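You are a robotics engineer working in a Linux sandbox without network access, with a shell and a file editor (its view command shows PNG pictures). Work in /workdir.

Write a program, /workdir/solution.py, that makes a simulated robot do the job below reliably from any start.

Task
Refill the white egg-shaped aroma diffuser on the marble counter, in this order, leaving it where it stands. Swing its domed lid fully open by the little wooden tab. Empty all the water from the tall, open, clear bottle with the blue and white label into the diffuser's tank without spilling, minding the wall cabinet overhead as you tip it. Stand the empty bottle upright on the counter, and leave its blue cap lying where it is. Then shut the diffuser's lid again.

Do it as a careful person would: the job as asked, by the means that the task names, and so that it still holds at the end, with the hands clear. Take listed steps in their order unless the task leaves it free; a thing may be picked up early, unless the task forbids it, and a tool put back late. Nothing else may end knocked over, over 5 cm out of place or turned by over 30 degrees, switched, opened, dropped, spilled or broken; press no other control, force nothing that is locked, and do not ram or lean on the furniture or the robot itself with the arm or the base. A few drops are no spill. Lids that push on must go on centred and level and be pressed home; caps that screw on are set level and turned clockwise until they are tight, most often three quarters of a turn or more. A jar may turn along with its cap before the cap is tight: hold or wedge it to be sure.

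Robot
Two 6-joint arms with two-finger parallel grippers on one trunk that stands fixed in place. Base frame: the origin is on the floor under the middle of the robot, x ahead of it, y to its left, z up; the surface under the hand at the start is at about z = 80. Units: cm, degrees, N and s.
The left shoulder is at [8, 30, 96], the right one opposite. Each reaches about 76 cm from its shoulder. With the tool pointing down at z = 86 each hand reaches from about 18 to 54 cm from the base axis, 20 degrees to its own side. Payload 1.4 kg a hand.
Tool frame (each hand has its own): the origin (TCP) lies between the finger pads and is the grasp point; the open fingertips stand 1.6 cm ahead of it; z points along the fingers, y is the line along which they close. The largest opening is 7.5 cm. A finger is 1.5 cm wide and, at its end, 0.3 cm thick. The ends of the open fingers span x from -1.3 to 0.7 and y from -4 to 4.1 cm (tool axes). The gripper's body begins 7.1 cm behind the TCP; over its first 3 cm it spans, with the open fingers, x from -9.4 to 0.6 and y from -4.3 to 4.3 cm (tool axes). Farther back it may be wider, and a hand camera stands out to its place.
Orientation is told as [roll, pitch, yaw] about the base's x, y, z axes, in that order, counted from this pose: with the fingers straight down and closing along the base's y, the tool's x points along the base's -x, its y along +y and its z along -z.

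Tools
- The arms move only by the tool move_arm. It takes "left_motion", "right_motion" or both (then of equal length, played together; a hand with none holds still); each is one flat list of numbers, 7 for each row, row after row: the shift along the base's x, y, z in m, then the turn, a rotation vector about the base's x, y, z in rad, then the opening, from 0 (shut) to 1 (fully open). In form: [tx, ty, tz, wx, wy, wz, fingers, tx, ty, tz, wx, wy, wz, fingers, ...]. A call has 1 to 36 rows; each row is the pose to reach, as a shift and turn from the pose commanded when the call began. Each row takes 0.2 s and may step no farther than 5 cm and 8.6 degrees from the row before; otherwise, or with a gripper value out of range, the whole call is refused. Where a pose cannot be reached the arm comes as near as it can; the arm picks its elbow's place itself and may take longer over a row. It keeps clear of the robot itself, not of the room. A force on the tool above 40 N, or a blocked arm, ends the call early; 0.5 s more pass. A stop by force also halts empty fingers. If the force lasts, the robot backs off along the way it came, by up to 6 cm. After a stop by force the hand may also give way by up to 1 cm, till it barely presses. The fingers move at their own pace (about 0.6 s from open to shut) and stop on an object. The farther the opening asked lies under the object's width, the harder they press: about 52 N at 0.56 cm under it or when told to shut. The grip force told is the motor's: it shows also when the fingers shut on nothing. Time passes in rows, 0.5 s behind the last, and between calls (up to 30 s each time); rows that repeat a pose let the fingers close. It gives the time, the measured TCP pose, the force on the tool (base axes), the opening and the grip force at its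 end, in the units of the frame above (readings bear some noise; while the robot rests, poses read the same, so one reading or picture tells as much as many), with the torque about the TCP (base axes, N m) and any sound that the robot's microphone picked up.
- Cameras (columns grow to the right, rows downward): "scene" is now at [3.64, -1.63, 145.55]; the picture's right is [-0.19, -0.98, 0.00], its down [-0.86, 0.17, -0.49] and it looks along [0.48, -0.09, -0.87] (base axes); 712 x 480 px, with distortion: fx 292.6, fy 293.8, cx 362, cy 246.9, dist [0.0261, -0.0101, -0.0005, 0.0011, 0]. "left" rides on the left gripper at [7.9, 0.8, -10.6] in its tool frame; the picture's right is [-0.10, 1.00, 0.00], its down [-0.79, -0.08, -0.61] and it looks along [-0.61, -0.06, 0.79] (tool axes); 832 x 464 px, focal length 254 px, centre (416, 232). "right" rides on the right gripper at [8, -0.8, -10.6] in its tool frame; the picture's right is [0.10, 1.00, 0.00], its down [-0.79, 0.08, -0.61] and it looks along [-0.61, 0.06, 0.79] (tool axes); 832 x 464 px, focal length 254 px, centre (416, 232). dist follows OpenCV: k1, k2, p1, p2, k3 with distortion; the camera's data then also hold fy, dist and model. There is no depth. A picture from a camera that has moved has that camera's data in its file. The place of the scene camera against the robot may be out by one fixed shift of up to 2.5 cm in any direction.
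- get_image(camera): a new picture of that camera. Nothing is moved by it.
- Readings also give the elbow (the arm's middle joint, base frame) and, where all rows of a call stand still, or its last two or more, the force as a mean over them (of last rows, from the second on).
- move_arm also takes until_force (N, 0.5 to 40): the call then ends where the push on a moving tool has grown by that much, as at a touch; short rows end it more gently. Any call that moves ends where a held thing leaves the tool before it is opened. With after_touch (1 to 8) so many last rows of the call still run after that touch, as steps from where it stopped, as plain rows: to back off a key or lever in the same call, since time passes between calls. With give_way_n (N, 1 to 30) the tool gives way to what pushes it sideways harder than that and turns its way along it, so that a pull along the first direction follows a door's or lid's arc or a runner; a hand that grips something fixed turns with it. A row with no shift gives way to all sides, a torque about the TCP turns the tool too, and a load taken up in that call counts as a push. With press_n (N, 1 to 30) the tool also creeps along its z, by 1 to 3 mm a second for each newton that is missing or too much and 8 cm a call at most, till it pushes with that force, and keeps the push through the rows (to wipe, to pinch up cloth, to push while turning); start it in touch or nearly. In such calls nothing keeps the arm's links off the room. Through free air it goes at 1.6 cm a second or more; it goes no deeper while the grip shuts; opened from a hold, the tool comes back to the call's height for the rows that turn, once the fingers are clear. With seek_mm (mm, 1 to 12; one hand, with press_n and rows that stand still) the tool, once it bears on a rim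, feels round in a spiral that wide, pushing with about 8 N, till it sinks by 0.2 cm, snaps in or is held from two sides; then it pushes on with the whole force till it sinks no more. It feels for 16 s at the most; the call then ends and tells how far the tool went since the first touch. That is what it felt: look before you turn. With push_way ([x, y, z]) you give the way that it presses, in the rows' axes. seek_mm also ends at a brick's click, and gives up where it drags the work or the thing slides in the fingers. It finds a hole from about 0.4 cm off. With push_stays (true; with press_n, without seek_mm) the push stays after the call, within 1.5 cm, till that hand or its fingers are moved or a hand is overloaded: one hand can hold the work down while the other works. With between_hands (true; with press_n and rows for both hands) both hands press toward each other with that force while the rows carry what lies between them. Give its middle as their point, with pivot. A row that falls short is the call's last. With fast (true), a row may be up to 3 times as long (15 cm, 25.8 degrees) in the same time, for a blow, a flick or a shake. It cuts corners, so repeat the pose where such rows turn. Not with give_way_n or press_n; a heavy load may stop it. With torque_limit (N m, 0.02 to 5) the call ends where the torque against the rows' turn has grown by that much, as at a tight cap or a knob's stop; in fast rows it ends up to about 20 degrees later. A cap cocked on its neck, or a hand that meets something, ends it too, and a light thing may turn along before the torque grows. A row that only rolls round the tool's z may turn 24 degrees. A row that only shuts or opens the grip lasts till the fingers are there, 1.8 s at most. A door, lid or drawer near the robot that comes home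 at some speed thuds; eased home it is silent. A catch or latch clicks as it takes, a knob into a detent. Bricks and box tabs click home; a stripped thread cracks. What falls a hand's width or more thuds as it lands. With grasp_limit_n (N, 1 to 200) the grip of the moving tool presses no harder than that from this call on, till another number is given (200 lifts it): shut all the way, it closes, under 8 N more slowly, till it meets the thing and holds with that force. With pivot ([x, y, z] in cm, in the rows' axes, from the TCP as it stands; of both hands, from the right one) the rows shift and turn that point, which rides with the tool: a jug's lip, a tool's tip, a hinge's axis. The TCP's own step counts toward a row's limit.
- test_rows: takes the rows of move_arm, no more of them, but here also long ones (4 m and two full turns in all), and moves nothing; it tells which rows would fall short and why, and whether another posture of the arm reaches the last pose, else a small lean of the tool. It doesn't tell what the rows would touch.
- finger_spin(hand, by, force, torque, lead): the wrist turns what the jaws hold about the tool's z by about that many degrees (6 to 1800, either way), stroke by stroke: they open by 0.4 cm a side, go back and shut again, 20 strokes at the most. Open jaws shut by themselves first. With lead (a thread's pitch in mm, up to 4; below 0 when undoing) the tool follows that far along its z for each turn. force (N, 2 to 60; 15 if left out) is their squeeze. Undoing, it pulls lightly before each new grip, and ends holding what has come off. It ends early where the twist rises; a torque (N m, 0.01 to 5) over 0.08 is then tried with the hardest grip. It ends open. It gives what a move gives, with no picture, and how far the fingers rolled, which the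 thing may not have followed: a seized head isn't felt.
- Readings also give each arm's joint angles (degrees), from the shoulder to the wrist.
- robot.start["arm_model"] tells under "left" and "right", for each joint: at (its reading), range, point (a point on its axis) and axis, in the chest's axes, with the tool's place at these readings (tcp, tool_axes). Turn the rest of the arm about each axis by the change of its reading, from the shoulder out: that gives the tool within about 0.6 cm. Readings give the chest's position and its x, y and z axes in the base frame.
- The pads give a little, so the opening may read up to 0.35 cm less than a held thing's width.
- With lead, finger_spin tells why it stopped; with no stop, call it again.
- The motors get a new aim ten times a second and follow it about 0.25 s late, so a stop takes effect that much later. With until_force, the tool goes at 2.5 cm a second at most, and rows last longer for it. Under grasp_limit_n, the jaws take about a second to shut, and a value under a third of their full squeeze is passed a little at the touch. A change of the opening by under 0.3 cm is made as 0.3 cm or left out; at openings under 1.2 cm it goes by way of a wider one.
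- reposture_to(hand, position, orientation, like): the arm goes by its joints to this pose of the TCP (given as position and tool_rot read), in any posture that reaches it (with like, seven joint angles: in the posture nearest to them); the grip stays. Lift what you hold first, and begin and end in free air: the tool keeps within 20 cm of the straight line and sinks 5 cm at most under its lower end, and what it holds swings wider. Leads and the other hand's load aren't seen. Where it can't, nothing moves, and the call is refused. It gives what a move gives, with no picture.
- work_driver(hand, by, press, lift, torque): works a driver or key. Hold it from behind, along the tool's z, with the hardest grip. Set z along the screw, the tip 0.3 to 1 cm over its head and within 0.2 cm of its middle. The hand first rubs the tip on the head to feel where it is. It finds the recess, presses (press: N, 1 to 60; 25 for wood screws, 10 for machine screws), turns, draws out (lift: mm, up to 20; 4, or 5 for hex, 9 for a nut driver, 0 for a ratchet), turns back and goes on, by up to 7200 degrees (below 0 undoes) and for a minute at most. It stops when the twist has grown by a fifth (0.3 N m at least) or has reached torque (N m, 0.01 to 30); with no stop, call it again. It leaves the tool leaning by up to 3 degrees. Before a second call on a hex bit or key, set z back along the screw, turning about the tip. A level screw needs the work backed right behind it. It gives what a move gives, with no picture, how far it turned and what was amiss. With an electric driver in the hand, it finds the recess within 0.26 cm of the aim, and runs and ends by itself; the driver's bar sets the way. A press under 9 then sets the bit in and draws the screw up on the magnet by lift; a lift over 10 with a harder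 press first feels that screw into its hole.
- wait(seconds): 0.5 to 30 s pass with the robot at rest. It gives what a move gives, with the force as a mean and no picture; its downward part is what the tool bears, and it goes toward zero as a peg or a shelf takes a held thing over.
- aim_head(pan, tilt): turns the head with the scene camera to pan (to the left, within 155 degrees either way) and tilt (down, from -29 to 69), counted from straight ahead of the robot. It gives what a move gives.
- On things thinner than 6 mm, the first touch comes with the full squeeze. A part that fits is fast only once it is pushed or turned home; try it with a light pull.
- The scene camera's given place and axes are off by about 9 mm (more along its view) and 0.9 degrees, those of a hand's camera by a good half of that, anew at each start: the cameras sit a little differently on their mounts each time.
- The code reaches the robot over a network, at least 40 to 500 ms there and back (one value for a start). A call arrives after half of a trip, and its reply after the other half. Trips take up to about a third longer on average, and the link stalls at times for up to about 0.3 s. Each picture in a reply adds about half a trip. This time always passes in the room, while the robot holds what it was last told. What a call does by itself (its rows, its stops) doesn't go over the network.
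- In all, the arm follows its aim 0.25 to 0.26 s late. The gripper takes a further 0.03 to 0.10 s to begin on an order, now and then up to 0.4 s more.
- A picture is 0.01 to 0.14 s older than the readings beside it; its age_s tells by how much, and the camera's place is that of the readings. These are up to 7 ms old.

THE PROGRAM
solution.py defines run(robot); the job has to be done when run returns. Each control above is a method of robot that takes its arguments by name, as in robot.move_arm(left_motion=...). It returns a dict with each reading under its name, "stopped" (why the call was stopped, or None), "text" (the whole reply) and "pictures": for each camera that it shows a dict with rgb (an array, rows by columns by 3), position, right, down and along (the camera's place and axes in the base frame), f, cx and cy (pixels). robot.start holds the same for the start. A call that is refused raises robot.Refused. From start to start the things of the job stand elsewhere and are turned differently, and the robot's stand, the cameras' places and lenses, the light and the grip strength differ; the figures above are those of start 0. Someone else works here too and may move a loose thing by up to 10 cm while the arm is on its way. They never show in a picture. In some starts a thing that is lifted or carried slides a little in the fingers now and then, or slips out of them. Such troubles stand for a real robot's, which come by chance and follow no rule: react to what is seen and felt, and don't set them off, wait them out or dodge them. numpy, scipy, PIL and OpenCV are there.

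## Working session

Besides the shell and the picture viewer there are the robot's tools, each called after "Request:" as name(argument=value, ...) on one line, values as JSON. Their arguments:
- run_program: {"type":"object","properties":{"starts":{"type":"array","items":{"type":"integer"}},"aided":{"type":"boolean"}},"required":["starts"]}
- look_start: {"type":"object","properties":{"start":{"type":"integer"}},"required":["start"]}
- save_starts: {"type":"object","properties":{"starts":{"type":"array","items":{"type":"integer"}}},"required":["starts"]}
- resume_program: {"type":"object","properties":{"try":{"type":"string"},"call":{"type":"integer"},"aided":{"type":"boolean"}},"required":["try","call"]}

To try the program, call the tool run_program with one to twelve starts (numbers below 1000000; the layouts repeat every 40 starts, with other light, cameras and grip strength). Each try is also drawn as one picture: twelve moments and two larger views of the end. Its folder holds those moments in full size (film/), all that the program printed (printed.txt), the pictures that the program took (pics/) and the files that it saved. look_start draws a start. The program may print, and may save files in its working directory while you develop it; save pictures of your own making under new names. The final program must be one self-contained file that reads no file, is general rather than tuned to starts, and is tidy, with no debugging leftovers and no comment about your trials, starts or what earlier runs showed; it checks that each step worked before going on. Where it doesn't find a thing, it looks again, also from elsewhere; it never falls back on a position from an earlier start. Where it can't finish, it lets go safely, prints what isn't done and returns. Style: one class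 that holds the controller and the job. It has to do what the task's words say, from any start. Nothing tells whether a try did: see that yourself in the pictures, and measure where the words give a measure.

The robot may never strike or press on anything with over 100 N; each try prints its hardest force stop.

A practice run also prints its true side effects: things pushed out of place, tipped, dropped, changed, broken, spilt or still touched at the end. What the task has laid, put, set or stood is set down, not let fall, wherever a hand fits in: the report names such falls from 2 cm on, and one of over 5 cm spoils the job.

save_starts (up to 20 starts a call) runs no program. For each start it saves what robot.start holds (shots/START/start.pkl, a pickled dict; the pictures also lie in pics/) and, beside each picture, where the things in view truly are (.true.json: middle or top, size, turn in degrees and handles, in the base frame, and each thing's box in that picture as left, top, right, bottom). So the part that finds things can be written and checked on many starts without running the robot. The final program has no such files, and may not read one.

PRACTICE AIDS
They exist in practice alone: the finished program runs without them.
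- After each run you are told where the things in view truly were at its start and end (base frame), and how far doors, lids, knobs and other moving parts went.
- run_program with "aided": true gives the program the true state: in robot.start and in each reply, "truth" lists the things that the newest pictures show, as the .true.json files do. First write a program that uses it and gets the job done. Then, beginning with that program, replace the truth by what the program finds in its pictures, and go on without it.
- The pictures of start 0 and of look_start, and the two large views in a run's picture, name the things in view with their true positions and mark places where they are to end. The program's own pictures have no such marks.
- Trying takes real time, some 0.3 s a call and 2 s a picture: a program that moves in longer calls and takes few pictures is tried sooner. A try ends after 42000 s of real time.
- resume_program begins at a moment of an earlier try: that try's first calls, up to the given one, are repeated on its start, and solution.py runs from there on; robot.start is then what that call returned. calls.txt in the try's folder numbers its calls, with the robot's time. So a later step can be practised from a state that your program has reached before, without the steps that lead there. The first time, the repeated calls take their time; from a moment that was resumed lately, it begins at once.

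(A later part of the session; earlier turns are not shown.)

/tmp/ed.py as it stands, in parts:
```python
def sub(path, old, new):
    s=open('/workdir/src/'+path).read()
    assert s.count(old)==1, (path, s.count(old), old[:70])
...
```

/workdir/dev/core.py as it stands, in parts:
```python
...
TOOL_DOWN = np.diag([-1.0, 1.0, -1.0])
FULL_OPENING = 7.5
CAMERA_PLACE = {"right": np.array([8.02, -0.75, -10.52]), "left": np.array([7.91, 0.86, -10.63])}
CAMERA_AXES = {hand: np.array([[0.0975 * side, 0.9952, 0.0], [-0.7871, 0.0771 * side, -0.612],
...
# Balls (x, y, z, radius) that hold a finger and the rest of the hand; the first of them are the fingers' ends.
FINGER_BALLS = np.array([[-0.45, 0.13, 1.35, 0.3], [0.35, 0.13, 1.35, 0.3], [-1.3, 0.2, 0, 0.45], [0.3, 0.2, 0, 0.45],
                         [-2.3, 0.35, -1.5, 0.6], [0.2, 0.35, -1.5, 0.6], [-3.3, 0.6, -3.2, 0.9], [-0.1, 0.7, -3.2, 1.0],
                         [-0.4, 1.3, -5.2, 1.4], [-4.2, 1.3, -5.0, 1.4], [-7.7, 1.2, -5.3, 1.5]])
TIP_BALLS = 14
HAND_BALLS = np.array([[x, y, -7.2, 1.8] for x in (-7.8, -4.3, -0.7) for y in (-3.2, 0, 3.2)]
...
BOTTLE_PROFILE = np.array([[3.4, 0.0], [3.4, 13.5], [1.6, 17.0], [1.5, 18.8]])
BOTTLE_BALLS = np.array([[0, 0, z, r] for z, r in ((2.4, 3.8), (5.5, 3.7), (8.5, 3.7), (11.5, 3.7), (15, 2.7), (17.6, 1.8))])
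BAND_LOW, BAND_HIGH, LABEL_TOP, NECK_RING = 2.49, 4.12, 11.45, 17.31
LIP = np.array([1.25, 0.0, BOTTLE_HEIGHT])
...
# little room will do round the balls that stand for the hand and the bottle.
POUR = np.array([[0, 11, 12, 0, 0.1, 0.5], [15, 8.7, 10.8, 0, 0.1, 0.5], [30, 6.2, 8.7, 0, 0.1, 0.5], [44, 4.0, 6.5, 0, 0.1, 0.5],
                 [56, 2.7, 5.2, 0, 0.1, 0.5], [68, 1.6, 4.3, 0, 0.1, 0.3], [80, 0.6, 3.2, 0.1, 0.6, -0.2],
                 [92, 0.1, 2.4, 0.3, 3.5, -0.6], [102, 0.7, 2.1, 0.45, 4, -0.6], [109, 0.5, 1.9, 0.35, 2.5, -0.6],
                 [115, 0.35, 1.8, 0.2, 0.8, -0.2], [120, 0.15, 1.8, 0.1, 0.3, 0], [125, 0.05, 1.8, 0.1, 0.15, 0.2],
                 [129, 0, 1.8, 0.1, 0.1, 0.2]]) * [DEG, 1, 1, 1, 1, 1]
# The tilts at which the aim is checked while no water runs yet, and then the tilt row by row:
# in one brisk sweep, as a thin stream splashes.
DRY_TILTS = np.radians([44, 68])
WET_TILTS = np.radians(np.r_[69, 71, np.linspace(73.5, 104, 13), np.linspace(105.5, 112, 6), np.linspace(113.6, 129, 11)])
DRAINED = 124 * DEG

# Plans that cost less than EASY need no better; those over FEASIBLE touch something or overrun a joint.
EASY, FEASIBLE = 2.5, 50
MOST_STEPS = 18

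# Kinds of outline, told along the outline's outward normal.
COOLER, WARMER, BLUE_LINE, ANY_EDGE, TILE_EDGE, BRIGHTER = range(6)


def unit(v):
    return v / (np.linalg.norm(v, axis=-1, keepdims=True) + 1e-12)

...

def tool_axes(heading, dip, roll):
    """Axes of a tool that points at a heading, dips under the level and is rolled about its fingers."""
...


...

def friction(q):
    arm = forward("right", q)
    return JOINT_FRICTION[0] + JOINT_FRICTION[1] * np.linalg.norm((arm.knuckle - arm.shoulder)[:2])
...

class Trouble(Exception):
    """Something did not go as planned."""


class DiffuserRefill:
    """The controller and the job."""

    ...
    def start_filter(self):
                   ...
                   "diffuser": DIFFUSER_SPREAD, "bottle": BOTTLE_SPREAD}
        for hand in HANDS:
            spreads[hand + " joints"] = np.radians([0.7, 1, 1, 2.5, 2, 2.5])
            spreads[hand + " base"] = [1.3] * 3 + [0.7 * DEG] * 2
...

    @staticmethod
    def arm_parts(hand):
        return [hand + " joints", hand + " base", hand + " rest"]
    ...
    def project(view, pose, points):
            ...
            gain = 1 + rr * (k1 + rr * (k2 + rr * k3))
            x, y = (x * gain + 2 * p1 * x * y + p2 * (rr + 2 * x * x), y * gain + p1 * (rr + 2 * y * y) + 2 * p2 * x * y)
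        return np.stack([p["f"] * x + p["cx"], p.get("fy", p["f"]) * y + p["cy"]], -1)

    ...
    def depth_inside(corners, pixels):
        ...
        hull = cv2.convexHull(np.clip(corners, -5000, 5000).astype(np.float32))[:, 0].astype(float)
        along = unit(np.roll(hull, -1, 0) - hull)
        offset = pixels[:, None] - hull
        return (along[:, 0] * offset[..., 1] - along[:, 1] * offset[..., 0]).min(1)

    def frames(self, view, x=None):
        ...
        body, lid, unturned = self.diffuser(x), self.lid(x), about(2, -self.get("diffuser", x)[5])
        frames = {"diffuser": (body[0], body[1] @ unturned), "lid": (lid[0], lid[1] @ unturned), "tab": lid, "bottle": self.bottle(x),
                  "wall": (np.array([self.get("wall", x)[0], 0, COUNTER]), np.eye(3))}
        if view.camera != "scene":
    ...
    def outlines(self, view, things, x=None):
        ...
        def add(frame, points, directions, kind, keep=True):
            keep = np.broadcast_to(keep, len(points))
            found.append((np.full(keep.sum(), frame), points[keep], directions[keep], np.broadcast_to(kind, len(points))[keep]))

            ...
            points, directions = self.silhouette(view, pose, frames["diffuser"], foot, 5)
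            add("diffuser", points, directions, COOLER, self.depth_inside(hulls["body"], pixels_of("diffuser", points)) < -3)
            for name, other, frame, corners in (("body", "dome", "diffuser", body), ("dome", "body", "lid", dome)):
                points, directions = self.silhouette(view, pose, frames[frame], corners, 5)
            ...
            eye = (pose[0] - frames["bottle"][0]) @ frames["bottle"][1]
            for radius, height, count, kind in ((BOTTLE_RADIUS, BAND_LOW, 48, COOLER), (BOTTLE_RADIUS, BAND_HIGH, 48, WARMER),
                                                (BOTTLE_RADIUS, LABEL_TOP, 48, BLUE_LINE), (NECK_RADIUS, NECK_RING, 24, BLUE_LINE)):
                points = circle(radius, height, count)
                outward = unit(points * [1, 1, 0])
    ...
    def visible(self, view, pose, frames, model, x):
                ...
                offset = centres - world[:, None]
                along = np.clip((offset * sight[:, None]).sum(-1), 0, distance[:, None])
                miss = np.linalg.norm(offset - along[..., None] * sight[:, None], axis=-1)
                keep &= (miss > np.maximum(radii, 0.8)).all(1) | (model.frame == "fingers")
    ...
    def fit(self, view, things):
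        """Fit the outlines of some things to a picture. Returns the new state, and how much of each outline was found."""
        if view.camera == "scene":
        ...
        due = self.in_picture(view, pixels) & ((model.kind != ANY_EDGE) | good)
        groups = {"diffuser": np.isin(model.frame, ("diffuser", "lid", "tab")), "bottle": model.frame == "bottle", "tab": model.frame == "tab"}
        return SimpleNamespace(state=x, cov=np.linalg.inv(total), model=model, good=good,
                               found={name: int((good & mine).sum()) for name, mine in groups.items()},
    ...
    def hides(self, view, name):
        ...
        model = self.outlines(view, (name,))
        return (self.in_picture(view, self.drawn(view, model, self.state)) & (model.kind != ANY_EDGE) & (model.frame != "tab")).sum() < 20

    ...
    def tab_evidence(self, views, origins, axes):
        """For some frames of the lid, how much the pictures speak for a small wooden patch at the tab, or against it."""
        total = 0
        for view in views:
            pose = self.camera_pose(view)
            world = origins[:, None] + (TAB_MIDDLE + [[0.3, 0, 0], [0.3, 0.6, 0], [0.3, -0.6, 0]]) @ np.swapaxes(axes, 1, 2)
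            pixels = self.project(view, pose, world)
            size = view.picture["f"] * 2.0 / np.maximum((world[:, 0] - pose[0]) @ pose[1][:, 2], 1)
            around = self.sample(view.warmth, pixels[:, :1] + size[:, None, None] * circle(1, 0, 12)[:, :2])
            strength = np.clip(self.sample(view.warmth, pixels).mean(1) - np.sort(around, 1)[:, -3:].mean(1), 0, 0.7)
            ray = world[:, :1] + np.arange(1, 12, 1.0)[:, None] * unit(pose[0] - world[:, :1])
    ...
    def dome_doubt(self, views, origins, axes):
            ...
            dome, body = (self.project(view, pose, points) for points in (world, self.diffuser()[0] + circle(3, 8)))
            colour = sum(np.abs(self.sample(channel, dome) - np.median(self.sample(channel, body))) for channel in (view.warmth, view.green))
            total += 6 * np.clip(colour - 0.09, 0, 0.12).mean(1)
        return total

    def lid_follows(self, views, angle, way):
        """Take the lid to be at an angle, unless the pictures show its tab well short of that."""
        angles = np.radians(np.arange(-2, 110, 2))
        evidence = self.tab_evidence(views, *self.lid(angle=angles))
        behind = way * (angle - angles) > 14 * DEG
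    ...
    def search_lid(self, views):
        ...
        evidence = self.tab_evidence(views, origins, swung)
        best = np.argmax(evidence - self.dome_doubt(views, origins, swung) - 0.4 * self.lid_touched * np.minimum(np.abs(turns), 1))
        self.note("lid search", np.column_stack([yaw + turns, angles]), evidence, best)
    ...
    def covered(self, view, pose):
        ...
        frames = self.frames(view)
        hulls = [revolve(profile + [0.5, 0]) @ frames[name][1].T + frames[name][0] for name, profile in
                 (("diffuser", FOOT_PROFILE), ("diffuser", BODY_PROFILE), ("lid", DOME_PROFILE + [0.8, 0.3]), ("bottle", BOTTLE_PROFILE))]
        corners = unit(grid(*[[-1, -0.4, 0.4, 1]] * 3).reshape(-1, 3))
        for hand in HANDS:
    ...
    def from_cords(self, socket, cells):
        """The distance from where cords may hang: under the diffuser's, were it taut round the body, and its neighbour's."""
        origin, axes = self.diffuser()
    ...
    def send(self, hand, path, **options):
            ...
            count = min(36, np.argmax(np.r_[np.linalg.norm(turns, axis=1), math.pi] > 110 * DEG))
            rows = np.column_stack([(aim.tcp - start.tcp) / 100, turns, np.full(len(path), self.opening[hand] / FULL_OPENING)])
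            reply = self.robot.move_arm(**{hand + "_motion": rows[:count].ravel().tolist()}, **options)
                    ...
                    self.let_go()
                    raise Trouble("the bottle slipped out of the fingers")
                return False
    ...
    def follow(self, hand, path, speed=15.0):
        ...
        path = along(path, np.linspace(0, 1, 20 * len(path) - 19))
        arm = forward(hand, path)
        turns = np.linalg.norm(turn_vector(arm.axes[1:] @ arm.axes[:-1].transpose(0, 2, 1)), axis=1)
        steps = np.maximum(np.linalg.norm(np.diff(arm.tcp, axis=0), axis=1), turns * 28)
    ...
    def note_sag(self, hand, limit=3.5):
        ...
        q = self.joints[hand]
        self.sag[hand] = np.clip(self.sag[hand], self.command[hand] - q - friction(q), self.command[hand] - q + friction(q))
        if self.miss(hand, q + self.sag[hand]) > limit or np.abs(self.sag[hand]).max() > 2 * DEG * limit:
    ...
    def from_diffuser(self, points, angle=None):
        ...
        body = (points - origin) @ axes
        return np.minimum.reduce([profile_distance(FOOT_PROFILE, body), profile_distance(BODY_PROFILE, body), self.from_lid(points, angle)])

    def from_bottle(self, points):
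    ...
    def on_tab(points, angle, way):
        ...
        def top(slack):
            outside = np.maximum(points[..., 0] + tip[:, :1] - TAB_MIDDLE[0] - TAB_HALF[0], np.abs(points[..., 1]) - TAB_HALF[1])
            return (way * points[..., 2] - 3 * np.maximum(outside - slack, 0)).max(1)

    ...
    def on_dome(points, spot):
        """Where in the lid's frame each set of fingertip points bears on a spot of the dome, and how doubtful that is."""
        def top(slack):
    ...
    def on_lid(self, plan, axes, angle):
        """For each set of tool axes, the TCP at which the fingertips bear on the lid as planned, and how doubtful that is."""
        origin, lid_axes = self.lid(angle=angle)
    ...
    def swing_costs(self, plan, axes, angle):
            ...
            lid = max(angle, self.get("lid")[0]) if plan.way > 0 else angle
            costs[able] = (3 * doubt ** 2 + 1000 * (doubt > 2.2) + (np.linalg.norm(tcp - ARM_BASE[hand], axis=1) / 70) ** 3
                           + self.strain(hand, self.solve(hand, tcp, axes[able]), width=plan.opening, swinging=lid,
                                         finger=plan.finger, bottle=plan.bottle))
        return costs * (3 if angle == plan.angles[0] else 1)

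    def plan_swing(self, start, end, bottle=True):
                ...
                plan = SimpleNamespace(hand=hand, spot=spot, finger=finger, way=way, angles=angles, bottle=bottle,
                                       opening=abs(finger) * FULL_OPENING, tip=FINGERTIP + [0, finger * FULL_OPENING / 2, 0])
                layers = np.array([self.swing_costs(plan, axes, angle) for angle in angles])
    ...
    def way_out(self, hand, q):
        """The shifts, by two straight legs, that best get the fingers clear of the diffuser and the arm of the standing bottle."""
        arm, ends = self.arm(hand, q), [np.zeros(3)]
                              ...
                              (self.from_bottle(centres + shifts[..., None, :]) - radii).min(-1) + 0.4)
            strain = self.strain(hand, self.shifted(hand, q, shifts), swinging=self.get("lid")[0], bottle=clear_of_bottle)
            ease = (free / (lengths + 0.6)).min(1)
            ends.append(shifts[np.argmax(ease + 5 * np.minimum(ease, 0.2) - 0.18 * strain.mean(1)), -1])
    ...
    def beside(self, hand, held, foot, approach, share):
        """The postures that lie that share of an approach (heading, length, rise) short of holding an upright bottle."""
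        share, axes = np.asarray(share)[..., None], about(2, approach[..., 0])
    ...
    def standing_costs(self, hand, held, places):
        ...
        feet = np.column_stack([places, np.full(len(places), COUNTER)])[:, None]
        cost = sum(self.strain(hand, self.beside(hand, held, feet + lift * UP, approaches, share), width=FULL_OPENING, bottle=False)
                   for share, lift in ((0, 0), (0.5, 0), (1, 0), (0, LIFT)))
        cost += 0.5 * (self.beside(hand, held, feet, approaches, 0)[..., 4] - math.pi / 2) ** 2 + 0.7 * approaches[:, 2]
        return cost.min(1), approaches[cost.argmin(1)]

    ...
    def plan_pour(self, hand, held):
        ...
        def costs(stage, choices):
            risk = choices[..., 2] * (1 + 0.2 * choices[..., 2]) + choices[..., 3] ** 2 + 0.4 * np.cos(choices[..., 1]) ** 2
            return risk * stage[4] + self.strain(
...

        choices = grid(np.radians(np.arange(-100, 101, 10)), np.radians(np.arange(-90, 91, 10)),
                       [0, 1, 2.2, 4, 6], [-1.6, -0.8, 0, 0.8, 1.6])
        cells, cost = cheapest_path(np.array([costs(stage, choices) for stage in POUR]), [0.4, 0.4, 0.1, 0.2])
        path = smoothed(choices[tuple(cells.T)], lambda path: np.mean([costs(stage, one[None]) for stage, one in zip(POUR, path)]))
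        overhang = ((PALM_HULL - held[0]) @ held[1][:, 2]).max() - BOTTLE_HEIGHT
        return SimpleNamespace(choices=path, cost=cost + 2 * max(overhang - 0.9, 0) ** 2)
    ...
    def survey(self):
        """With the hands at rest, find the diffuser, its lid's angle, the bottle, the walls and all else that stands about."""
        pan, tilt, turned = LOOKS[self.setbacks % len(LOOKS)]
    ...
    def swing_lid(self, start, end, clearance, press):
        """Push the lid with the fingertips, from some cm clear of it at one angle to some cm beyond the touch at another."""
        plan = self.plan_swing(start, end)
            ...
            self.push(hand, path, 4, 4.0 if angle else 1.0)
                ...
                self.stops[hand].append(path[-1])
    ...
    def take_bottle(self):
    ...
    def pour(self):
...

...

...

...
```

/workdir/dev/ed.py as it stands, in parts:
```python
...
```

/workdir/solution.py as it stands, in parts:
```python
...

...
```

```bash
cd /workdir/dev; cat > e40.py <<'EOF'
from ed import *
import re
# ---- head
cut(H,'FINGER_BALLS = np.array','TIP_BALLS =','''FINGER_BALLS = np.array([[-0.45, 0.13, 1.35, 0.3], [0.35, 0.13, 1.35, 0.3], [-1.3, 0.2, 0, 0.45], [0.3, 0.2, 0, 0.45],
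                         [-2.3, 0.35, -1.5, 0.6], [0.2, 0.35, -1.5, 0.6], [-3.3, 0.6, -3.2, 0.9],
                         [-0.1, 0.7, -3.2, 1.0], [-0.4, 1.3, -5.2, 1.4], [-4.2, 1.3, -5, 1.4], [-7.7, 1.2, -5.3, 1.5]])
''')
cut(H,'BOTTLE_BALLS = np.array','BAND_LOW, BAND_HIGH,','''BOTTLE_BALLS = np.array([[0, 0, 2.4, 3.8], [0, 0, 5.5, 3.7], [0, 0, 8.5, 3.7], [0, 0, 11.5, 3.7], [0, 0, 15, 2.7],
                         [0, 0, 17.6, 1.8]])
''')
cut(H,'POUR = np.array','DRAINED =','''POUR = np.array([[0, 11, 12, 0, 0.1, 0.5],
                 [15, 8.7, 10.8, 0, 0.1, 0.5],
                 [30, 6.2, 8.7, 0, 0.1, 0.5],
                 [44, 4.0, 6.5, 0, 0.1, 0.5],
                 [56, 2.7, 5.2, 0, 0.1, 0.5],
                 [68, 1.6, 4.3, 0, 0.1, 0.3],
                 [80, 0.6, 3.2, 0.1, 0.6, -0.2],
                 [92, 0.1, 2.4, 0.3, 3.5, -0.6],
                 [102, 0.7, 2.1, 0.45, 4, -0.6],
                 [109, 0.5, 1.9, 0.35, 2.5, -0.6],
                 [115, 0.35, 1.8, 0.2, 0.8, -0.2],
                 [120, 0.15, 1.8, 0.1, 0.3, 0],
                 [125, 0.05, 1.8, 0.1, 0.15, 0.2],
                 [129, 0, 1.8, 0.1, 0.1, 0.2]]) * [DEG, 1, 1, 1, 1, 1]
# The tilts at which the aim is checked while no water runs yet, and then the tilt row by row:
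# in one brisk sweep, as a thin stream splashes.
DRY_TILTS = np.radians([44, 68])
WET_TILTS = np.radians(np.r_[69, 71, 74, np.linspace(78, 103, 6), 107, 109, 110, 111, 112, np.linspace(113.6, 129, 8)])
# The soft arm rises as the water leaves, so it aims that much lower.
RELIEF = np.interp(WET_TILTS, np.radians([93, 107]), [0, 0.5])
''')
sub(H,'''class Trouble(Exception):
    """Something did not go as planned."""


''','')
sub(H,'"""The controller and the job."""','"""The controller and the job. A step that does not go as planned raises RuntimeError and is tried anew."""')
# ---- vision
sub(V,'''x, y = (x * gain + 2 * p1 * x * y + p2 * (rr + 2 * x * x), y * gain''','''x, y = (x * gain + 2 * p1 * x * y + p2 * (rr + 2 * x * x),
                    y * gain''')
sub(V,'''        along = unit(np.roll(hull, -1, 0) - hull)
        offset = pixels[:, None] - hull
        return (along[:, 0] * offset[..., 1] - along[:, 1] * offset[..., 0]).min(1)''','''        edge = unit(np.roll(hull, -1, 0) - hull)
        offset = pixels[:, None] - hull
        return (edge[:, 0] * offset[..., 1] - edge[:, 1] * offset[..., 0]).min(1)''')
sub(V,'''"tab": lid, "bottle": self.bottle(x),
                  "wall"''','''"tab": lid,
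                  "bottle": self.bottle(x), "wall"''')
sub(V,'''            keep = np.broadcast_to(keep, len(points))
            found.append((np.full(keep.sum(), frame), points[keep], directions[keep], np.broadcast_to(kind, len(points))[keep]))''','''            keep, kind = np.broadcast_to(keep, len(points)), np.broadcast_to(kind, len(points))
            found.append((np.full(keep.sum(), frame), points[keep], directions[keep], kind[keep]))''')
sub(V,'''add("diffuser", points, directions, COOLER, self.depth''','''add("diffuser", points, directions, COOLER,
                self.depth''')
cut(V,'            for radius, height, count, kind in ((BOTTLE','                points = circle(radius, height, count)','            for radius, height, count, kind in BOTTLE_RINGS:\n')
sub(H,'''COOLER, WARMER, BLUE_LINE, ANY_EDGE, TILE_EDGE, BRIGHTER = range(6)
''','''COOLER, WARMER, BLUE_LINE, ANY_EDGE, TILE_EDGE, BRIGHTER = range(6)
# The rings round the bottle: radius, height, number of points and kind.
BOTTLE_RINGS = ((BOTTLE_RADIUS, BAND_LOW, 48, COOLER), (BOTTLE_RADIUS, BAND_HIGH, 48, WARMER),
                (BOTTLE_RADIUS, LABEL_TOP, 48, BLUE_LINE), (NECK_RADIUS, NECK_RING, 24, BLUE_LINE))
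''')
sub(V,'''                along = np.clip((offset * sight[:, None]).sum(-1), 0, distance[:, None])
                miss = np.linalg.norm(offset - along[..., None]''','''                nearest = np.clip((offset * sight[:, None]).sum(-1), 0, distance[:, None])
                miss = np.linalg.norm(offset - nearest[..., None]''')
sub(V,'to a picture. Returns the new state, and how much of each outline was found."""','to a picture. Returns the new state, and how much of them was found."""')
sub(V,''', "tab": model.frame == "tab"}''','}')
sub(V,'''cov=np.linalg.inv(total), model=model, good=good,''','''cov=np.linalg.inv(total),''')
sub(V,'''        return (self.in_picture(view, self.drawn(view, model, self.state)) & (model.kind != ANY_EDGE) & (model.frame != "tab")).sum() < 20''','''        telling = (model.kind != ANY_EDGE) & (model.frame != "tab")
        return (telling & self.in_picture(view, self.drawn(view, model, self.state))).sum() < 20''')
sub(V,'how much the pictures speak for a small wooden patch at the tab, or against it."""','how much the pictures speak for or against a wooden patch at the tab."""')
sub(V,'''        total = 0
        for view in views:
            pose = self.camera_pose(view)
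            world = origins[:, None] + (TAB_MIDDLE + [[0.3, 0, 0], [0.3, 0.6, 0], [0.3, -0.6, 0]]) @ np.swapaxes(axes, 1, 2)
''','''        world = origins[:, None] + (TAB_MIDDLE + [[0.3, 0, 0], [0.3, 0.6, 0], [0.3, -0.6, 0]]) @ np.swapaxes(axes, 1, 2)
        total = 0
        for view in views:
            pose = self.camera_pose(view)
''')
sub(V,'''np.median(self.sample(channel, body))) for channel''','''np.median(self.sample(channel, body)))
                         for channel''')
sub(V,'''        best = np.argmax(evidence - self.dome_doubt(views, origins, swung) - 0.4 * self.lid_touched * np.minimum(np.abs(turns), 1))''','''        doubt = self.dome_doubt(views, origins, swung) + 0.4 * self.lid_touched * np.minimum(np.abs(turns), 1)
        best = np.argmax(evidence - doubt)''')
cut(V,'        hulls = [revolve(profile + [0.5, 0])','        corners = unit(grid','''        parts = (("diffuser", FOOT_PROFILE), ("diffuser", BODY_PROFILE), ("lid", DOME_PROFILE + [0.8, 0.3]),
                 ("bottle", BOTTLE_PROFILE))
        hulls = [revolve(profile + [0.5, 0]) @ frames[name][1].T + frames[name][0] for name, profile in parts]
''')
sub(V,'''"""The distance from where cords may hang: under the diffuser's, were it taut round the body, and its neighbour's."""''','''"""The distance from where the diffuser's cord and the one beside it may hang: under their taut lines."""''')
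# ---- motion
sub(M,'''            rows = np.column_stack([(aim.tcp - start.tcp) / 100, turns, np.full(len(path), self.opening[hand] / FULL_OPENING)])''','''            fingers = np.full(len(path), self.opening[hand] / FULL_OPENING)
            rows = np.column_stack([(aim.tcp - start.tcp) / 100, turns, fingers])''')
cut(M,'''        arm = forward(hand, path)
        turns = np.linalg.norm''','    @staticmethod\n    def apart','''        steps = strides(hand, path) + 1e-9
        count = math.ceil(steps.sum() / (0.2 * speed)) + 2
        pace = np.minimum(np.minimum(np.arange(count), np.arange(count)[::-1]) + 1, 3)
        self.lead(hand, paced(path, steps, np.cumsum(pace) / pace.sum()))

    def sweep(self, hand, postures):
        """Go through some postures without a halt: one a row, or as much slower as the rows' limits ask."""
        rows = np.maximum(strides(hand, postures) / LONGEST_STRIDE, 1)
        self.lead(hand, paced(postures, rows, np.linspace(0, 1, math.ceil(rows.sum()) + 1)))

''')
sub(H,'''def tool_axes(''','''def paced(points, lengths, at):
    """Places on a broken line whose legs count for these lengths, with at running from 0 to 1."""
    return along(points, np.interp(at, np.r_[0, np.cumsum(lengths)] / lengths.sum(), np.linspace(0, 1, len(points))))


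def tool_axes(''')
sub(H,'''def friction(q):
''','''def strides(hand, path):
    """How far the tool goes from each posture to the next; a turn of 2 degrees counts for about a cm."""
    arm = forward(hand, path)
    turns = np.linalg.norm(turn_vector(arm.axes[1:] @ arm.axes[:-1].transpose(0, 2, 1)), axis=1)
    return np.maximum(np.linalg.norm(np.diff(arm.tcp, axis=0), axis=1), turns * 28)


def friction(q):
    """How far each joint may trail its command in a posture."""
''')
sub(H,'FULL_OPENING = 7.5\n','FULL_OPENING, LONGEST_STRIDE = 7.5, 3.5\n')
sub(M,'''        self.sag[hand] = np.clip(self.sag[hand], self.command[hand] - q - friction(q), self.command[hand] - q + friction(q))''','''        lag = self.command[hand] - q
        self.sag[hand] = np.clip(self.sag[hand], lag - friction(q), lag + friction(q))''')
# ---- plan
sub(P,'''profile_distance(BODY_PROFILE, body), self.from_lid(points, angle)])''','''profile_distance(BODY_PROFILE, body),
                                  self.from_lid(points, angle)])''')
sub(P,'''- TAB_HALF[0], np.abs(points[..., 1])''','''- TAB_HALF[0],
                                 np.abs(points[..., 1])''')
sub(P,'''bears on a spot of the dome, and how doubtful that is."""''','''bears on a spot of the dome, and the doubt in it."""''')
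sub(P,'''bear on the lid as planned, and how doubtful that is."""''','''bear on the lid, and how doubtful that is."""''')
cut(P,'            costs[able] = (3 * doubt','        return costs * (3 if','''            reach = np.linalg.norm(tcp - ARM_BASE[hand], axis=1)
            strain = self.strain(hand, self.solve(hand, tcp, axes[able]), width=plan.opening, swinging=lid,
                                 finger=plan.finger, bottle=plan.bottle)
            costs[able] = 3 * doubt ** 2 + 1000 * (doubt > 2.2) + (reach / 70) ** 3 + strain
''')
sub(P,'''            for hand in HANDS:
                plan = SimpleNamespace(''','''            tip = FINGERTIP + [0, finger * FULL_OPENING / 2, 0]
            for hand in HANDS:
                plan = SimpleNamespace(''')
sub(P,'''tip=FINGERTIP + [0, finger * FULL_OPENING / 2, 0])''','tip=tip)')
sub(P,'''"""The shifts, by two straight legs, that best get the fingers clear of the diffuser and the arm of the standing bottle."""''','''"""The two shifts that best get the fingers clear of the diffuser, and the arm of the standing bottle."""''')
sub(P,'''            strain = self.strain(hand, self.shifted(hand, q, shifts), swinging=self.get("lid")[0], bottle=clear_of_bottle)''','''            strain = self.strain(hand, self.shifted(hand, q, shifts), swinging=self.get("lid")[0],
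                                 bottle=clear_of_bottle)''')
sub(P,'''"""The postures that lie that share of an approach (heading, length, rise) short of holding an upright bottle."""''','''"""The postures that lie a share of an approach (heading, length, rise) short of holding an upright bottle."""''')
cut(P,'        cost = sum(self.strain(hand, self.beside','        return cost.min(1)','''        postures = [self.beside(hand, held, feet + lift * UP, approaches, share)
                    for share, lift in ((0, 0), (0.5, 0), (1, 0), (0, LIFT))]
        cost = sum(self.strain(hand, q, width=FULL_OPENING, bottle=False) for q in postures)
        cost += 0.5 * (postures[0][..., 4] - math.pi / 2) ** 2 + 0.7 * approaches[:, 2]
''')
cut(P,'            risk = choices[..., 2]','        choices = grid(np.radians(np.arange(-100','''            _, side, extra, aside = np.moveaxis(choices, -1, 0)
            risk = extra * (1 + 0.2 * extra) + aside ** 2 + 0.4 * np.cos(side) ** 2
            return risk * stage[4] + self.strain(hand, self.pour_postures(hand, held, stage, choices), least=stage[5],
                                                 width=2 * BOTTLE_RADIUS, held=held, pouring=True)

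''')
sub(P,'''path = smoothed(choices[tuple(cells.T)], lambda path''','''path = smoothed(choices[tuple(cells.T)],
                        lambda path''')
# ---- job
sub(J,'''the bottle, the walls and all else that stands about."""''','''the bottle, the walls and the clutter."""''')
sub(J,'''"""Push the lid with the fingertips, from some cm clear of it at one angle to some cm beyond the touch at another."""''','''"""Push the lid with the fingertips, from some cm short of it at one angle to some cm beyond it at another."""''')
sub(J,'''            if plan.way * (angle - present) > 0 and not self.lid_follows([self.view(camera) for camera in CAMERAS], angle, plan.way):''','''            if plan.way * (angle - present) > 0 and not self.lid_follows(angle, plan.way):''')
sub(V,'''    def lid_follows(self, views, angle, way):
        """Take the lid to be at an angle, unless the pictures show its tab well short of that."""
        angles = np.radians(np.arange(-2, 110, 2))
        evidence = self.tab_evidence(views, *self.lid(angle=angles))''','''    def lid_follows(self, angle, way):
        """Take the lid to be at an angle, unless new pictures show its tab well short of that."""
        angles = np.radians(np.arange(-2, 110, 2))
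        evidence = self.tab_evidence([self.view(camera) for camera in CAMERAS], *self.lid(angle=angles))''')
sub(J,'''        hand, (heading, length, _) = best.hand, best.approach
        self.grip(hand, FULL_OPENING)
        self.go(hand, self.beside(hand, best.held, self.bottle()[0], best.approach, 1), ("bottle",))
        self.confirm("bottle", hand, "scene")
        for share, tolerance in ((3.9 / length, 0.4), (0, 0.35)):
            self.close_in(hand, "bottle", lambda: self.beside(hand, best.held, self.bottle()[0], best.approach, share), tolerance)
''','''        hand, (heading, length, _) = best.hand, best.approach

        def ready(share=0.0):
            return self.beside(hand, best.held, self.bottle()[0], best.approach, share)

        self.grip(hand, FULL_OPENING)
        self.go(hand, ready(1), ("bottle",))
        self.confirm("bottle", hand, "scene")
        self.close_in(hand, "bottle", lambda: ready(3.9 / length), 0.4)
        self.close_in(hand, "bottle", ready, 0.35)
''')
sub(J,'''        def postures(tilts):
            at = np.interp(tilts, POUR[:, 0], np.linspace(0, 1, len(POUR)))
            return self.pour_postures(hand, self.bottle_in_hand(), along(POUR, at), along(plan.choices, at))''','''        def postures(tilts, lower=0.0):
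            at = np.interp(tilts, POUR[:, 0], np.linspace(0, 1, len(POUR)))
            stages = along(POUR, at)
            stages[:, 2] -= lower
            return self.pour_postures(hand, self.bottle_in_hand(), stages, along(plan.choices, at))''')
sub(J,'self.lead(hand, postures(WET_TILTS))','self.sweep(hand, postures(WET_TILTS, RELIEF))')
sub(J,'''    def choose_spot(self, hand):
''','''    def choose_spot(self, hand):
        """A place for the bottle, near where it stood and clear of the hand that shuts the lid, and the way off it."""
''')
sub(J,'''        costs += shortfall(room - 1, 3.0) + 2 * np.maximum(4 - (sweep - BOTTLE_BALLS[:, 3]).min(1), 0) ** 2 + 0.3 * away + 3 * (away > 0)''','''        in_the_way = np.maximum(4 - (sweep - BOTTLE_BALLS[:, 3]).min(1), 0)
        costs += shortfall(room - 1, 3.0) + 2 * in_the_way ** 2 + 0.3 * away + 3 * (away > 0)''')
sub(J,'''        print(f"Not done: {', '.join(undone)}." if undone else "The diffuser is refilled and shut, and the bottle stands on the counter.")''','''        if undone:
            print(f"Not done: {', '.join(undone)}.")
        else:
            print("The diffuser is refilled and shut, and the bottle stands on the counter.")''')
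sub(J,'except (Trouble, self.robot.Refused)','except (RuntimeError, ValueError, self.robot.Refused)')
for X in (M,P,J):
    p='/workdir/src/'+X; s=open(p).read(); open(p,'w').write(s.replace('raise Trouble(','raise RuntimeError('))
EOF
python e40.py; cd ..; grep -n Trouble src/* dev/*.py | grep -v "core.py\|e40\|dev/e[0-9]" | head; awk 'length>120 {print FILENAME":"FNR": "$0}' src/*.py
sed -i "s/,'tab %d\/%d'%(f.found\['tab'\],f.due\['tab'\])//" dev/x3.py
sed -i 's/j.lid_follows=lambda v,a,w:/j.lid_follows=lambda a,w:/' dev/k1.py
cat > final.sh <<'EOF'
#!/bin/bash
cd /workdir; cat src/*.py > dev/core.py
{ cat src/*.py | grep -v '^ *self\.note("'; printf '\n\ndef run(robot):\n    DiffuserRefill(robot).refill()\n'; } > solution.py
python -c "import solution" && grep -c . solution.py
EOF
chmod +x final.sh; ./final.sh; grep -n "note" solution.py; cd dev; export OMP_NUM_THREADS=1 OPENBLAS_NUM_THREADS=1; (python k1.py $(seq 0 2 39) > /tmp/k1a.txt 2>&1 &  python k1.py $(seq 1 2 39) > /tmp/k1b.txt 2>&1; wait); sort -n /tmp/k1a.txt /tmp/k1b.txt
```

```text
dev/g10.py:23:            except m.Trouble: pass
dev/g7.py:10:        except m.Trouble as t: e=' !'+str(t)[4:12]
dev/g8.py:8:    except m.Trouble as t: print(t)
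src/10_vision.py:258:                 for corners in [PALM_HULL] + [(FINGER_HULL + [0, self.width[hand] / 2, 0]) * [1, s, 1] for s in (1, -1)]:
1399
982:            self.note_sag(hand)
985:    def note_sag(self, hand, limit=3.5):
1002:            self.note_sag(hand, 6.0)
1508:            self.note_sag(hand)
0 r 0.5, r 3.0, p 0.6, moved 8, r 0.6 | 156s+18s clut -0.5/46 stand cnt 0.1/46 stand OK 
1 r-1 7.4, r 6.0, p 3.5, moved 4, r 0.9 | 158s+21s clut -0.7/49 pour cnt 0.1/46 stand OK 
2 r 0.7, r 3.5, p 0.7, moved 0, r 0.6 | 161s+19s cnt 0.1/46 stand OK 
3 r 0.5, r 3.2, p 0.4, moved 0, l 0.9 | 171s+19s cnt 0.1/46 stand OK 
4 r 1.4, r 4.0, p 1.1, moved 0, r 1.0 | 161s+17s cnt 0.1/46 stand OK 
5 r 1.8, r 4.1, p 1.8, moved 8, r 1.0 | 155s+20s clut -0.5/46 pour cnt 0.1/46 stand OK 
6 l 1.2, r 3.9, p 1.6, moved 4, r 0.7 | 157s+24s cnt 0.1/46 stand OK 
7 r 1.3, r 4.9, p 2.6, moved 9, r 1.2 | 160s+19s cnt 0.1/46 stand OK 
8 r 0.9, r 3.1, p 0.5, moved 8, r 2.5 | 167s+17s cnt 0.1/46 stand OK 
9 r 0.8, r 3.1, p 0.4, moved 0, l 2.3 | 167s+19s cnt 0.1/46 stand OK 
10 r 1.4, r 5.5, p 2.5, moved 0, r 1.2 | 165s+16s cnt 0.1/46 stand OK 
11 r+1 2.5, r 7.0, p 4.0, moved 0, r 0.8 | 168s+21s clut -0.0/48 pour cnt 0.1/46 stand OK 
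12 r 2.4, r 5.7, p 2.9, moved 3, r 0.5 | 154s+21s clut -0.4/46 pour cnt 0.1/46 stand OK 
13 r 1.3, r 3.6, p 1.0, moved 3, r-1 2.2 | 169s+19s cnt 0.1/46 stand OK 
14 r 0.6, r 3.4, p 0.4, moved 0, r 2.2 | 170s+17s cnt 0.1/46 stand OK 
15 r 1.1, r 11.1, p 1.0, moved 4, r 1.2 | 169s+18s cnt 0.1/46 stand OK 
16 r 1.5, r 5.1, p 2.2, moved 0, r 1.0 | 158s+18s clut -0.2/46 pour cnt 0.1/46 stand OK 
17 r 0.9, r 3.4, p 1.0, moved 12, r 0.7 | 157s+19s cnt 0.1/46 stand OK 
18 r 1.3, r 8.2, p 1.8, moved 7, l 1.4 | 163s+15s cnt 0.1/46 stand OK 
19 l+1 2.0, r 5.3, p 2.5, moved 0, r 0.5 | 164s+26s cnt 0.1/46 stand OK 
20 r 1.0, r 3.1, p 0.9, moved 9, l 1.3 | 158s+16s cnt 0.1/46 stand OK 
21 r 0.9, r 3.3, p 0.8, moved 9, l 1.3 | 157s+17s cnt 0.1/46 stand OK 
22 r 0.9, r 3.7, p 0.6, moved 0, r 2.0 | 165s+17s cnt 0.1/46 stand OK 
23 r 0.7, r 3.2, p 0.7, moved 12, r 0.7 | 155s+17s cnt 0.1/46 stand OK 
24 r 2.0, r 5.3, p 2.4, moved 7, r 0.8 | 155s+22s clut -1.4/46 pour cnt 0.1/46 stand OK 
25 r+1 2.4, r 5.4, p 2.6, moved 9, r 0.7 | 166s+23s clut -0.1/47 pour cnt 0.1/46 stand OK 
26 r 0.4, r 2.8, p 0.4, moved 0, l 1.6 | 163s+19s cnt 0.1/46 stand OK 
27 r+1 2.5, r 6.0, p 2.9, moved 0, r 0.5 | 172s+23s cnt 0.1/46 stand OK 
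28 l 1.6, r 5.7, p 2.8, moved 0, r 0.9 | 163s+19s cnt 0.1/46 stand OK 
29 r 1.6, r 4.6, p 2.1, moved 0, r 1.1 | 157s+19s clut -0.0/46 pour cnt 0.1/46 stand OK 
30 r 0.5, r 3.7, p 0.6, moved 9, r 0.6 | 160s+18s cnt 0.1/46 stand OK 
31 r 0.9, r 3.2, p 0.5, moved 3, l 1.8 | 174s+19s cnt 0.1/46 stand OK 
32 r 0.7, l 4.4, p 1.9, moved 0, r 1.9 | 160s+21s cnt 0.1/46 stand OK 
33 l+1 3.0, r 8.5, p 5.6, moved 0, r 0.7 | 165s+22s clut -0.1/48 pour cnt 0.1/46 stand OK 
34 r 1.3, r 2.9, p 0.6, moved 0, r 1.8 | 159s+17s cnt 0.1/46 stand OK 
35 r 1.0, r 3.6, p 0.8, moved 0, r 2.4 | 162s+17s cnt 0.1/46 stand OK 
36 r 1.0, r 4.0, p 0.9, moved 0, r 1.2 | 161s+15s cnt 0.1/46 stand OK 
37 r 0.8, r 3.1, p 0.5, moved 0, l 2.1 | 168s+20s cnt 0.1/46 stand OK 
38 r 2.1, r 4.5, p 1.5, moved 4, r 0.6 | 164s+21s cnt 0.1/46 stand OK 
39 r 0.8, r 3.2, p 0.9, moved 9, r 0.6 | 165s+19s clut -0.2/46 stand cnt 0.1/46 stand OK 
```

```bash
cd /workdir/dev; cat > e41.py <<'EOF'
from ed import *
sub(V,'''                for corners in [PALM_HULL] + [(FINGER_HULL + [0, self.width[hand] / 2, 0]) * [1, s, 1] for s in (1, -1)]:''','''                finger = FINGER_HULL + [0, self.width[hand] / 2, 0]
                for corners in (PALM_HULL, finger, finger * [1, -1, 1]):''')
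sub(V,'''        along = unit(self.drawn(view, model, x, 0.02) - pixels)
        return pixels, np.column_stack([along[:, 1], -along[:, 0]])''','''        tangent = unit(self.drawn(view, model, x, 0.02) - pixels)
        return pixels, np.column_stack([tangent[:, 1], -tangent[:, 0]])''')
EOF
python e41.py; cat > lint.py <<'EOF'
import ast,re,builtins
s=open('/workdir/solution.py').read(); t=ast.parse(s)
loads={n.id for n in ast.walk(t) if isinstance(n,ast.Name) and isinstance(n.ctx,ast.Load)}
stores={n.id for n in ast.walk(t) if isinstance(n,ast.Name) and isinstance(n.ctx,ast.Store)}
attrs={n.attr for n in ast.walk(t) if isinstance(n,ast.Attribute) and isinstance(n.ctx,ast.Load)}
defs={n.name for n in ast.walk(t) if isinstance(n,(ast.FunctionDef,ast.ClassDef))}
args={n.arg for n in ast.walk(t) if isinstance(n,ast.arg)}
imps={a.asname or a.name for n in ast.walk(t) if isinstance(n,(ast.Import,ast.ImportFrom)) for a in n.names}
print('unused names',(stores|imps)-loads); print('unused defs',defs-loads-attrs); print('undefined',loads-stores-defs-args-imps-set(dir(builtins)))
print('attrs never read',{n.attr for n in ast.walk(t) if isinstance(n,ast.Attribute) and isinstance(n.ctx,ast.Store)}-attrs)
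sa={n.attr for n in ast.walk(t) if isinstance(n,ast.Attribute) and isinstance(n.value,ast.Name) and n.value.id=='self'}
print('self attrs undefined',sa-defs-{n.attr for n in ast.walk(t) if isinstance(n,ast.Attribute) and isinstance(n.ctx,ast.Store)})
for f in ast.walk(t):
    if isinstance(f,ast.FunctionDef):
        l={n.id for n in ast.walk(f) if isinstance(n,ast.Name) and isinstance(n.ctx,ast.Load)}
        st={n.id for n in ast.walk(f) if isinstance(n,ast.Name) and isinstance(n.ctx,ast.Store)}|{a.arg for a in f.args.args}
        top={n.name for n in t.body if isinstance(n,ast.FunctionDef)}
        if st-l-{'_'}: print(f.name,'unused',st-l-{'_'})
        if st&top: print(f.name,'shadows',st&top)
print('long',[i+1 for i,x in enumerate(s.split('\n')) if len(x)>120], 'classes',s.count('\nclass '))
EOF
cd ..; ./final.sh; python dev/lint.py; grep -n '^ *#' solution.py | wc -l; grep -n "print(" solution.py
```

```text
1400
unused names {'_'}
unused defs {'run', '__init__'}
undefined {'trouble'}
attrs never read set()
self attrs undefined set()
outlines unused {'name'}
long [] classes 1
37
1576:            print(f"Setback: {trouble}.")
1594:            print(f"Not done: {', '.join(undone)}.")
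1596:            print("The diffuser is refilled and shut, and the bottle stands on the counter.")
```

```bash
cd /workdir/dev; python - <<'EOF'
from ed import *
sub(V,'''for name, other, frame, corners in (("body", "dome", "diffuser", body), ("dome", "body", "lid", dome)):''','''for other, frame, corners in (("dome", "diffuser", body), ("body", "lid", dome)):''')
EOF
cd ..; ./final.sh; python dev/lint.py | tail -2; cat dev/ro.py; cat dev/rep.py | head -40; ls shots | head -3
```

```text
1400
self attrs undefined set()
long [] classes 1
"ro.py run calls [scale] [new]: replay, with the fitted outlines, tab and fingertips drawn, cropped round the diffuser"
from rep import *
run=sys.argv[1]; C=list(map(int,sys.argv[2].split(','))); half=int(sys.argv[3]) if len(sys.argv)>3 else 0
m=load(f'/workdir/runs/{run}/solution.py'); rb=Fake(run,max(C)+3); j=m.Dev(rb); j.log=[]; ims=[];lab=[]
def hook(i,n,kw):
    if i in C and rb.L[i][0]=='get_image':
        cam=rb.L[i][1]['camera']; v=m.SimpleNamespace(camera=cam,picture=rb.L[i][2]['pictures'][cam]); pose=j.camera_pose(v)
        o,A=j.lid(); tab=m.TAB_MIDDLE+m.TAB_HALF*m.grid([-1,1],[-1,1],[-1,1]).reshape(-1,3); d,D=j.diffuser()
        c=j.project(v,pose,d+9*m.UP); h=half or int(v.picture['f']*13/np.linalg.norm(d+9*m.UP-pose[0])); sc=200/h
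        M=np.array([[sc,0,200-c[0]*sc],[0,sc,200-c[1]*sc]]); im=cv2.warpAffine(np.ascontiguousarray(v.picture['rgb'][...,::-1]),M,(400,400),flags=cv2.INTER_CUBIC); im=((im/255.)**.75*255).astype('uint8')
        P=[(tab@A.T+o,(255,0,255)),(m.circle(4.63,11,24)@D.T+d,(0,200,0)),(m.circle(5.9,3.6,24)@D.T+d,(0,200,0))]+[(m.FINGERTIP_POINTS[:8]@j.tool(hd)[1].T+j.tool(hd)[0],(0,255,255)) for hd in m.HANDS]
        for p,col in P:
            for u in j.project(v,pose,p): cv2.circle(im,tuple((M@[*u,1]).round().astype(int).tolist()),1,col,-1)
        T=rb.T['aroma diffuser']; ims.append(im); lab.append('%d %s'%(i,cam)); print(i,cam,'yaw %.0f true %.0f'%(j.get('diffuser')[5]/m.DEG,T['yaw']-90),'tilt',(j.get('diffuser')[3:5]/m.DEG).round(1),T.get('tilt'),'lid %.0f'%(j.get('lid')[0]/m.DEG),rb.T['aroma diffuser lid']['now'])
rb.hook=hook
try: j.refill()
except End: pass
mont(ims,3 if len(ims)!=4 else 2,'/workdir/v/a.png',1,lab)
"replay a run's log through the solution.py that made it (or the present one)"
import sys,pickle,importlib.util,numpy as np,cv2
sys.path.insert(0,'/workdir'); from mont import mont; from lg import log
np.set_printoptions(precision=2,suppress=True,linewidth=170)
class End(Exception): pass
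class Fake:
    Refused=type('Refused',(Exception,),{})
    def __init__(s,run,upto=1e9): s.L=log(run); s.start=s.L[0][2]; s.i=0; s.upto=upto; s.T={}; s.take(s.start); s.hook=None
    def take(s,rep):
        for t in rep.get('truth',[]): s.T[t['name']]=t
    def save(s): pass
    def __getattr__(s,n):
        def g(**kw):
            if s.hook: s.hook(s.i,n,kw)
            s.i+=1
            if s.i>=min(len(s.L),s.upto+1): raise End
            m,k,r=s.L[s.i]
            if m!=n: print('DIVERGED at',s.i,m,n); raise End
            s.take(r); return r
        return g
def load(path='/workdir/solution.py'):
    sp=importlib.util.spec_from_file_location('sol',path); m=importlib.util.module_from_spec(sp); sp.loader.exec_module(m); return m
def overlay(j,v,r,sc=1):
    im=cv2.resize(np.ascontiguousarray(v.picture['rgb'][...,::-1]),None,fx=sc,fy=sc,interpolation=cv2.INTER_CUBIC)
    for u,g in zip(j.drawn(v,r.model,r.state),r.good): cv2.circle(im,tuple(((u+.5)*sc-.5).round().astype(int).tolist()),1,(0,255,0) if g else (0,0,255),-1)
    return im
0
1
10
```

```bash
cd /workdir; ls runs | tail -20; ls keep; cat src/*.py dev/x_common.py dev/x3.py > /tmp/devbuild.py; cd dev; cat > smoke.py <<'EOF'
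from rep import *
m=load('/tmp/devbuild.py')
for run in sys.argv[1:]:
    rb=Fake(run); j=m.Dev(rb); j.log=[]
    try: j.refill()
    except End: pass
    print(run,rb.i,len(rb.L)); print('\n'.join(j.log[-4:]))
EOF
python smoke.py $(ls ../keep | grep 029 | head -4)
```

```text
028_start59
028_start67
028_start68
028_start72
028_start73
029_start104
029_start105
029_start108
029_start113
029_start81
029_start82
029_start85
029_start87
029_start90
029_start91
029_start94
029_start96
030_start81
031_start81
032_start87
021_start22
021_start26
021_start33
021_start9
023_start1
023_start11
023_start12
023_start13
023_start15
023_start18
023_start19
023_start24
023_start25
023_start27
023_start33
023_start38
029_start104
029_start105
029_start108
029_start113
029_start81
029_start82
029_start85
029_start87
029_start90
029_start91
029_start94
029_start96
030_start81
031_start81
032_start87
Setback: the right arm was held back on its way.
DIVERGED at 20 get_image move_arm
029_start104 20 243
[14] track scene bottle 95/115 
[15] track scene diffuser 27/31 
[17] track right diffuser 70/95 
[19] SETBACK the right arm was held back on its way
DIVERGED at 19 get_image move_arm
029_start105 19 178
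[12] plan right None 0 2.4 [[16.0, 8.0, 84.0], [32.0, 24.0, -24.0]]
[14] track scene bottle 99/116 
[15] track scene diffuser 36/37 
[17] track right diffuser 66/88 
DIVERGED at 31 get_image move_arm
029_start108 31 194
[28] track right diffuser 48/60 
[28] close in r 0 lid 0.5 /0 D [66.8, -7.7, 85.5] 0 / [67.8 -7.6] B [35.4, -15.4, 89.4] 0 / [ 36.1 -15.   89.4] 0 w 7.51 miss [0.1 0.3 0.2] sag1.4 
[29] push r 0 lid 0.5 /0 D [66.8, -7.7, 85.5] 0 / [67.8 -7.6] B [35.4, -15.4, 89.4] 0 / [ 36.1 -15.   89.4] 0 w 7.51 miss [ 0.6  0.6 -2.1] sag1.4 
[30] push r 0 lid 0.5 /0 D [66.8, -7.7, 85.5] 0 / [67.8 -7.6] B [35.4, -15.4, 89.4] 0 / [ 36.1 -15.   89.4] 0 w 7.51 miss [ 0.5  0.5 -2.4] sag7.5 
Setback: the left arm was held back on its way.
DIVERGED at 23 get_image move_arm
029_start113 23 187
[15] track scene bottle 88/114 
[16] track scene diffuser 25/29 
[18] track left diffuser 38/41 
[20] SETBACK the left arm was held back on its way
```

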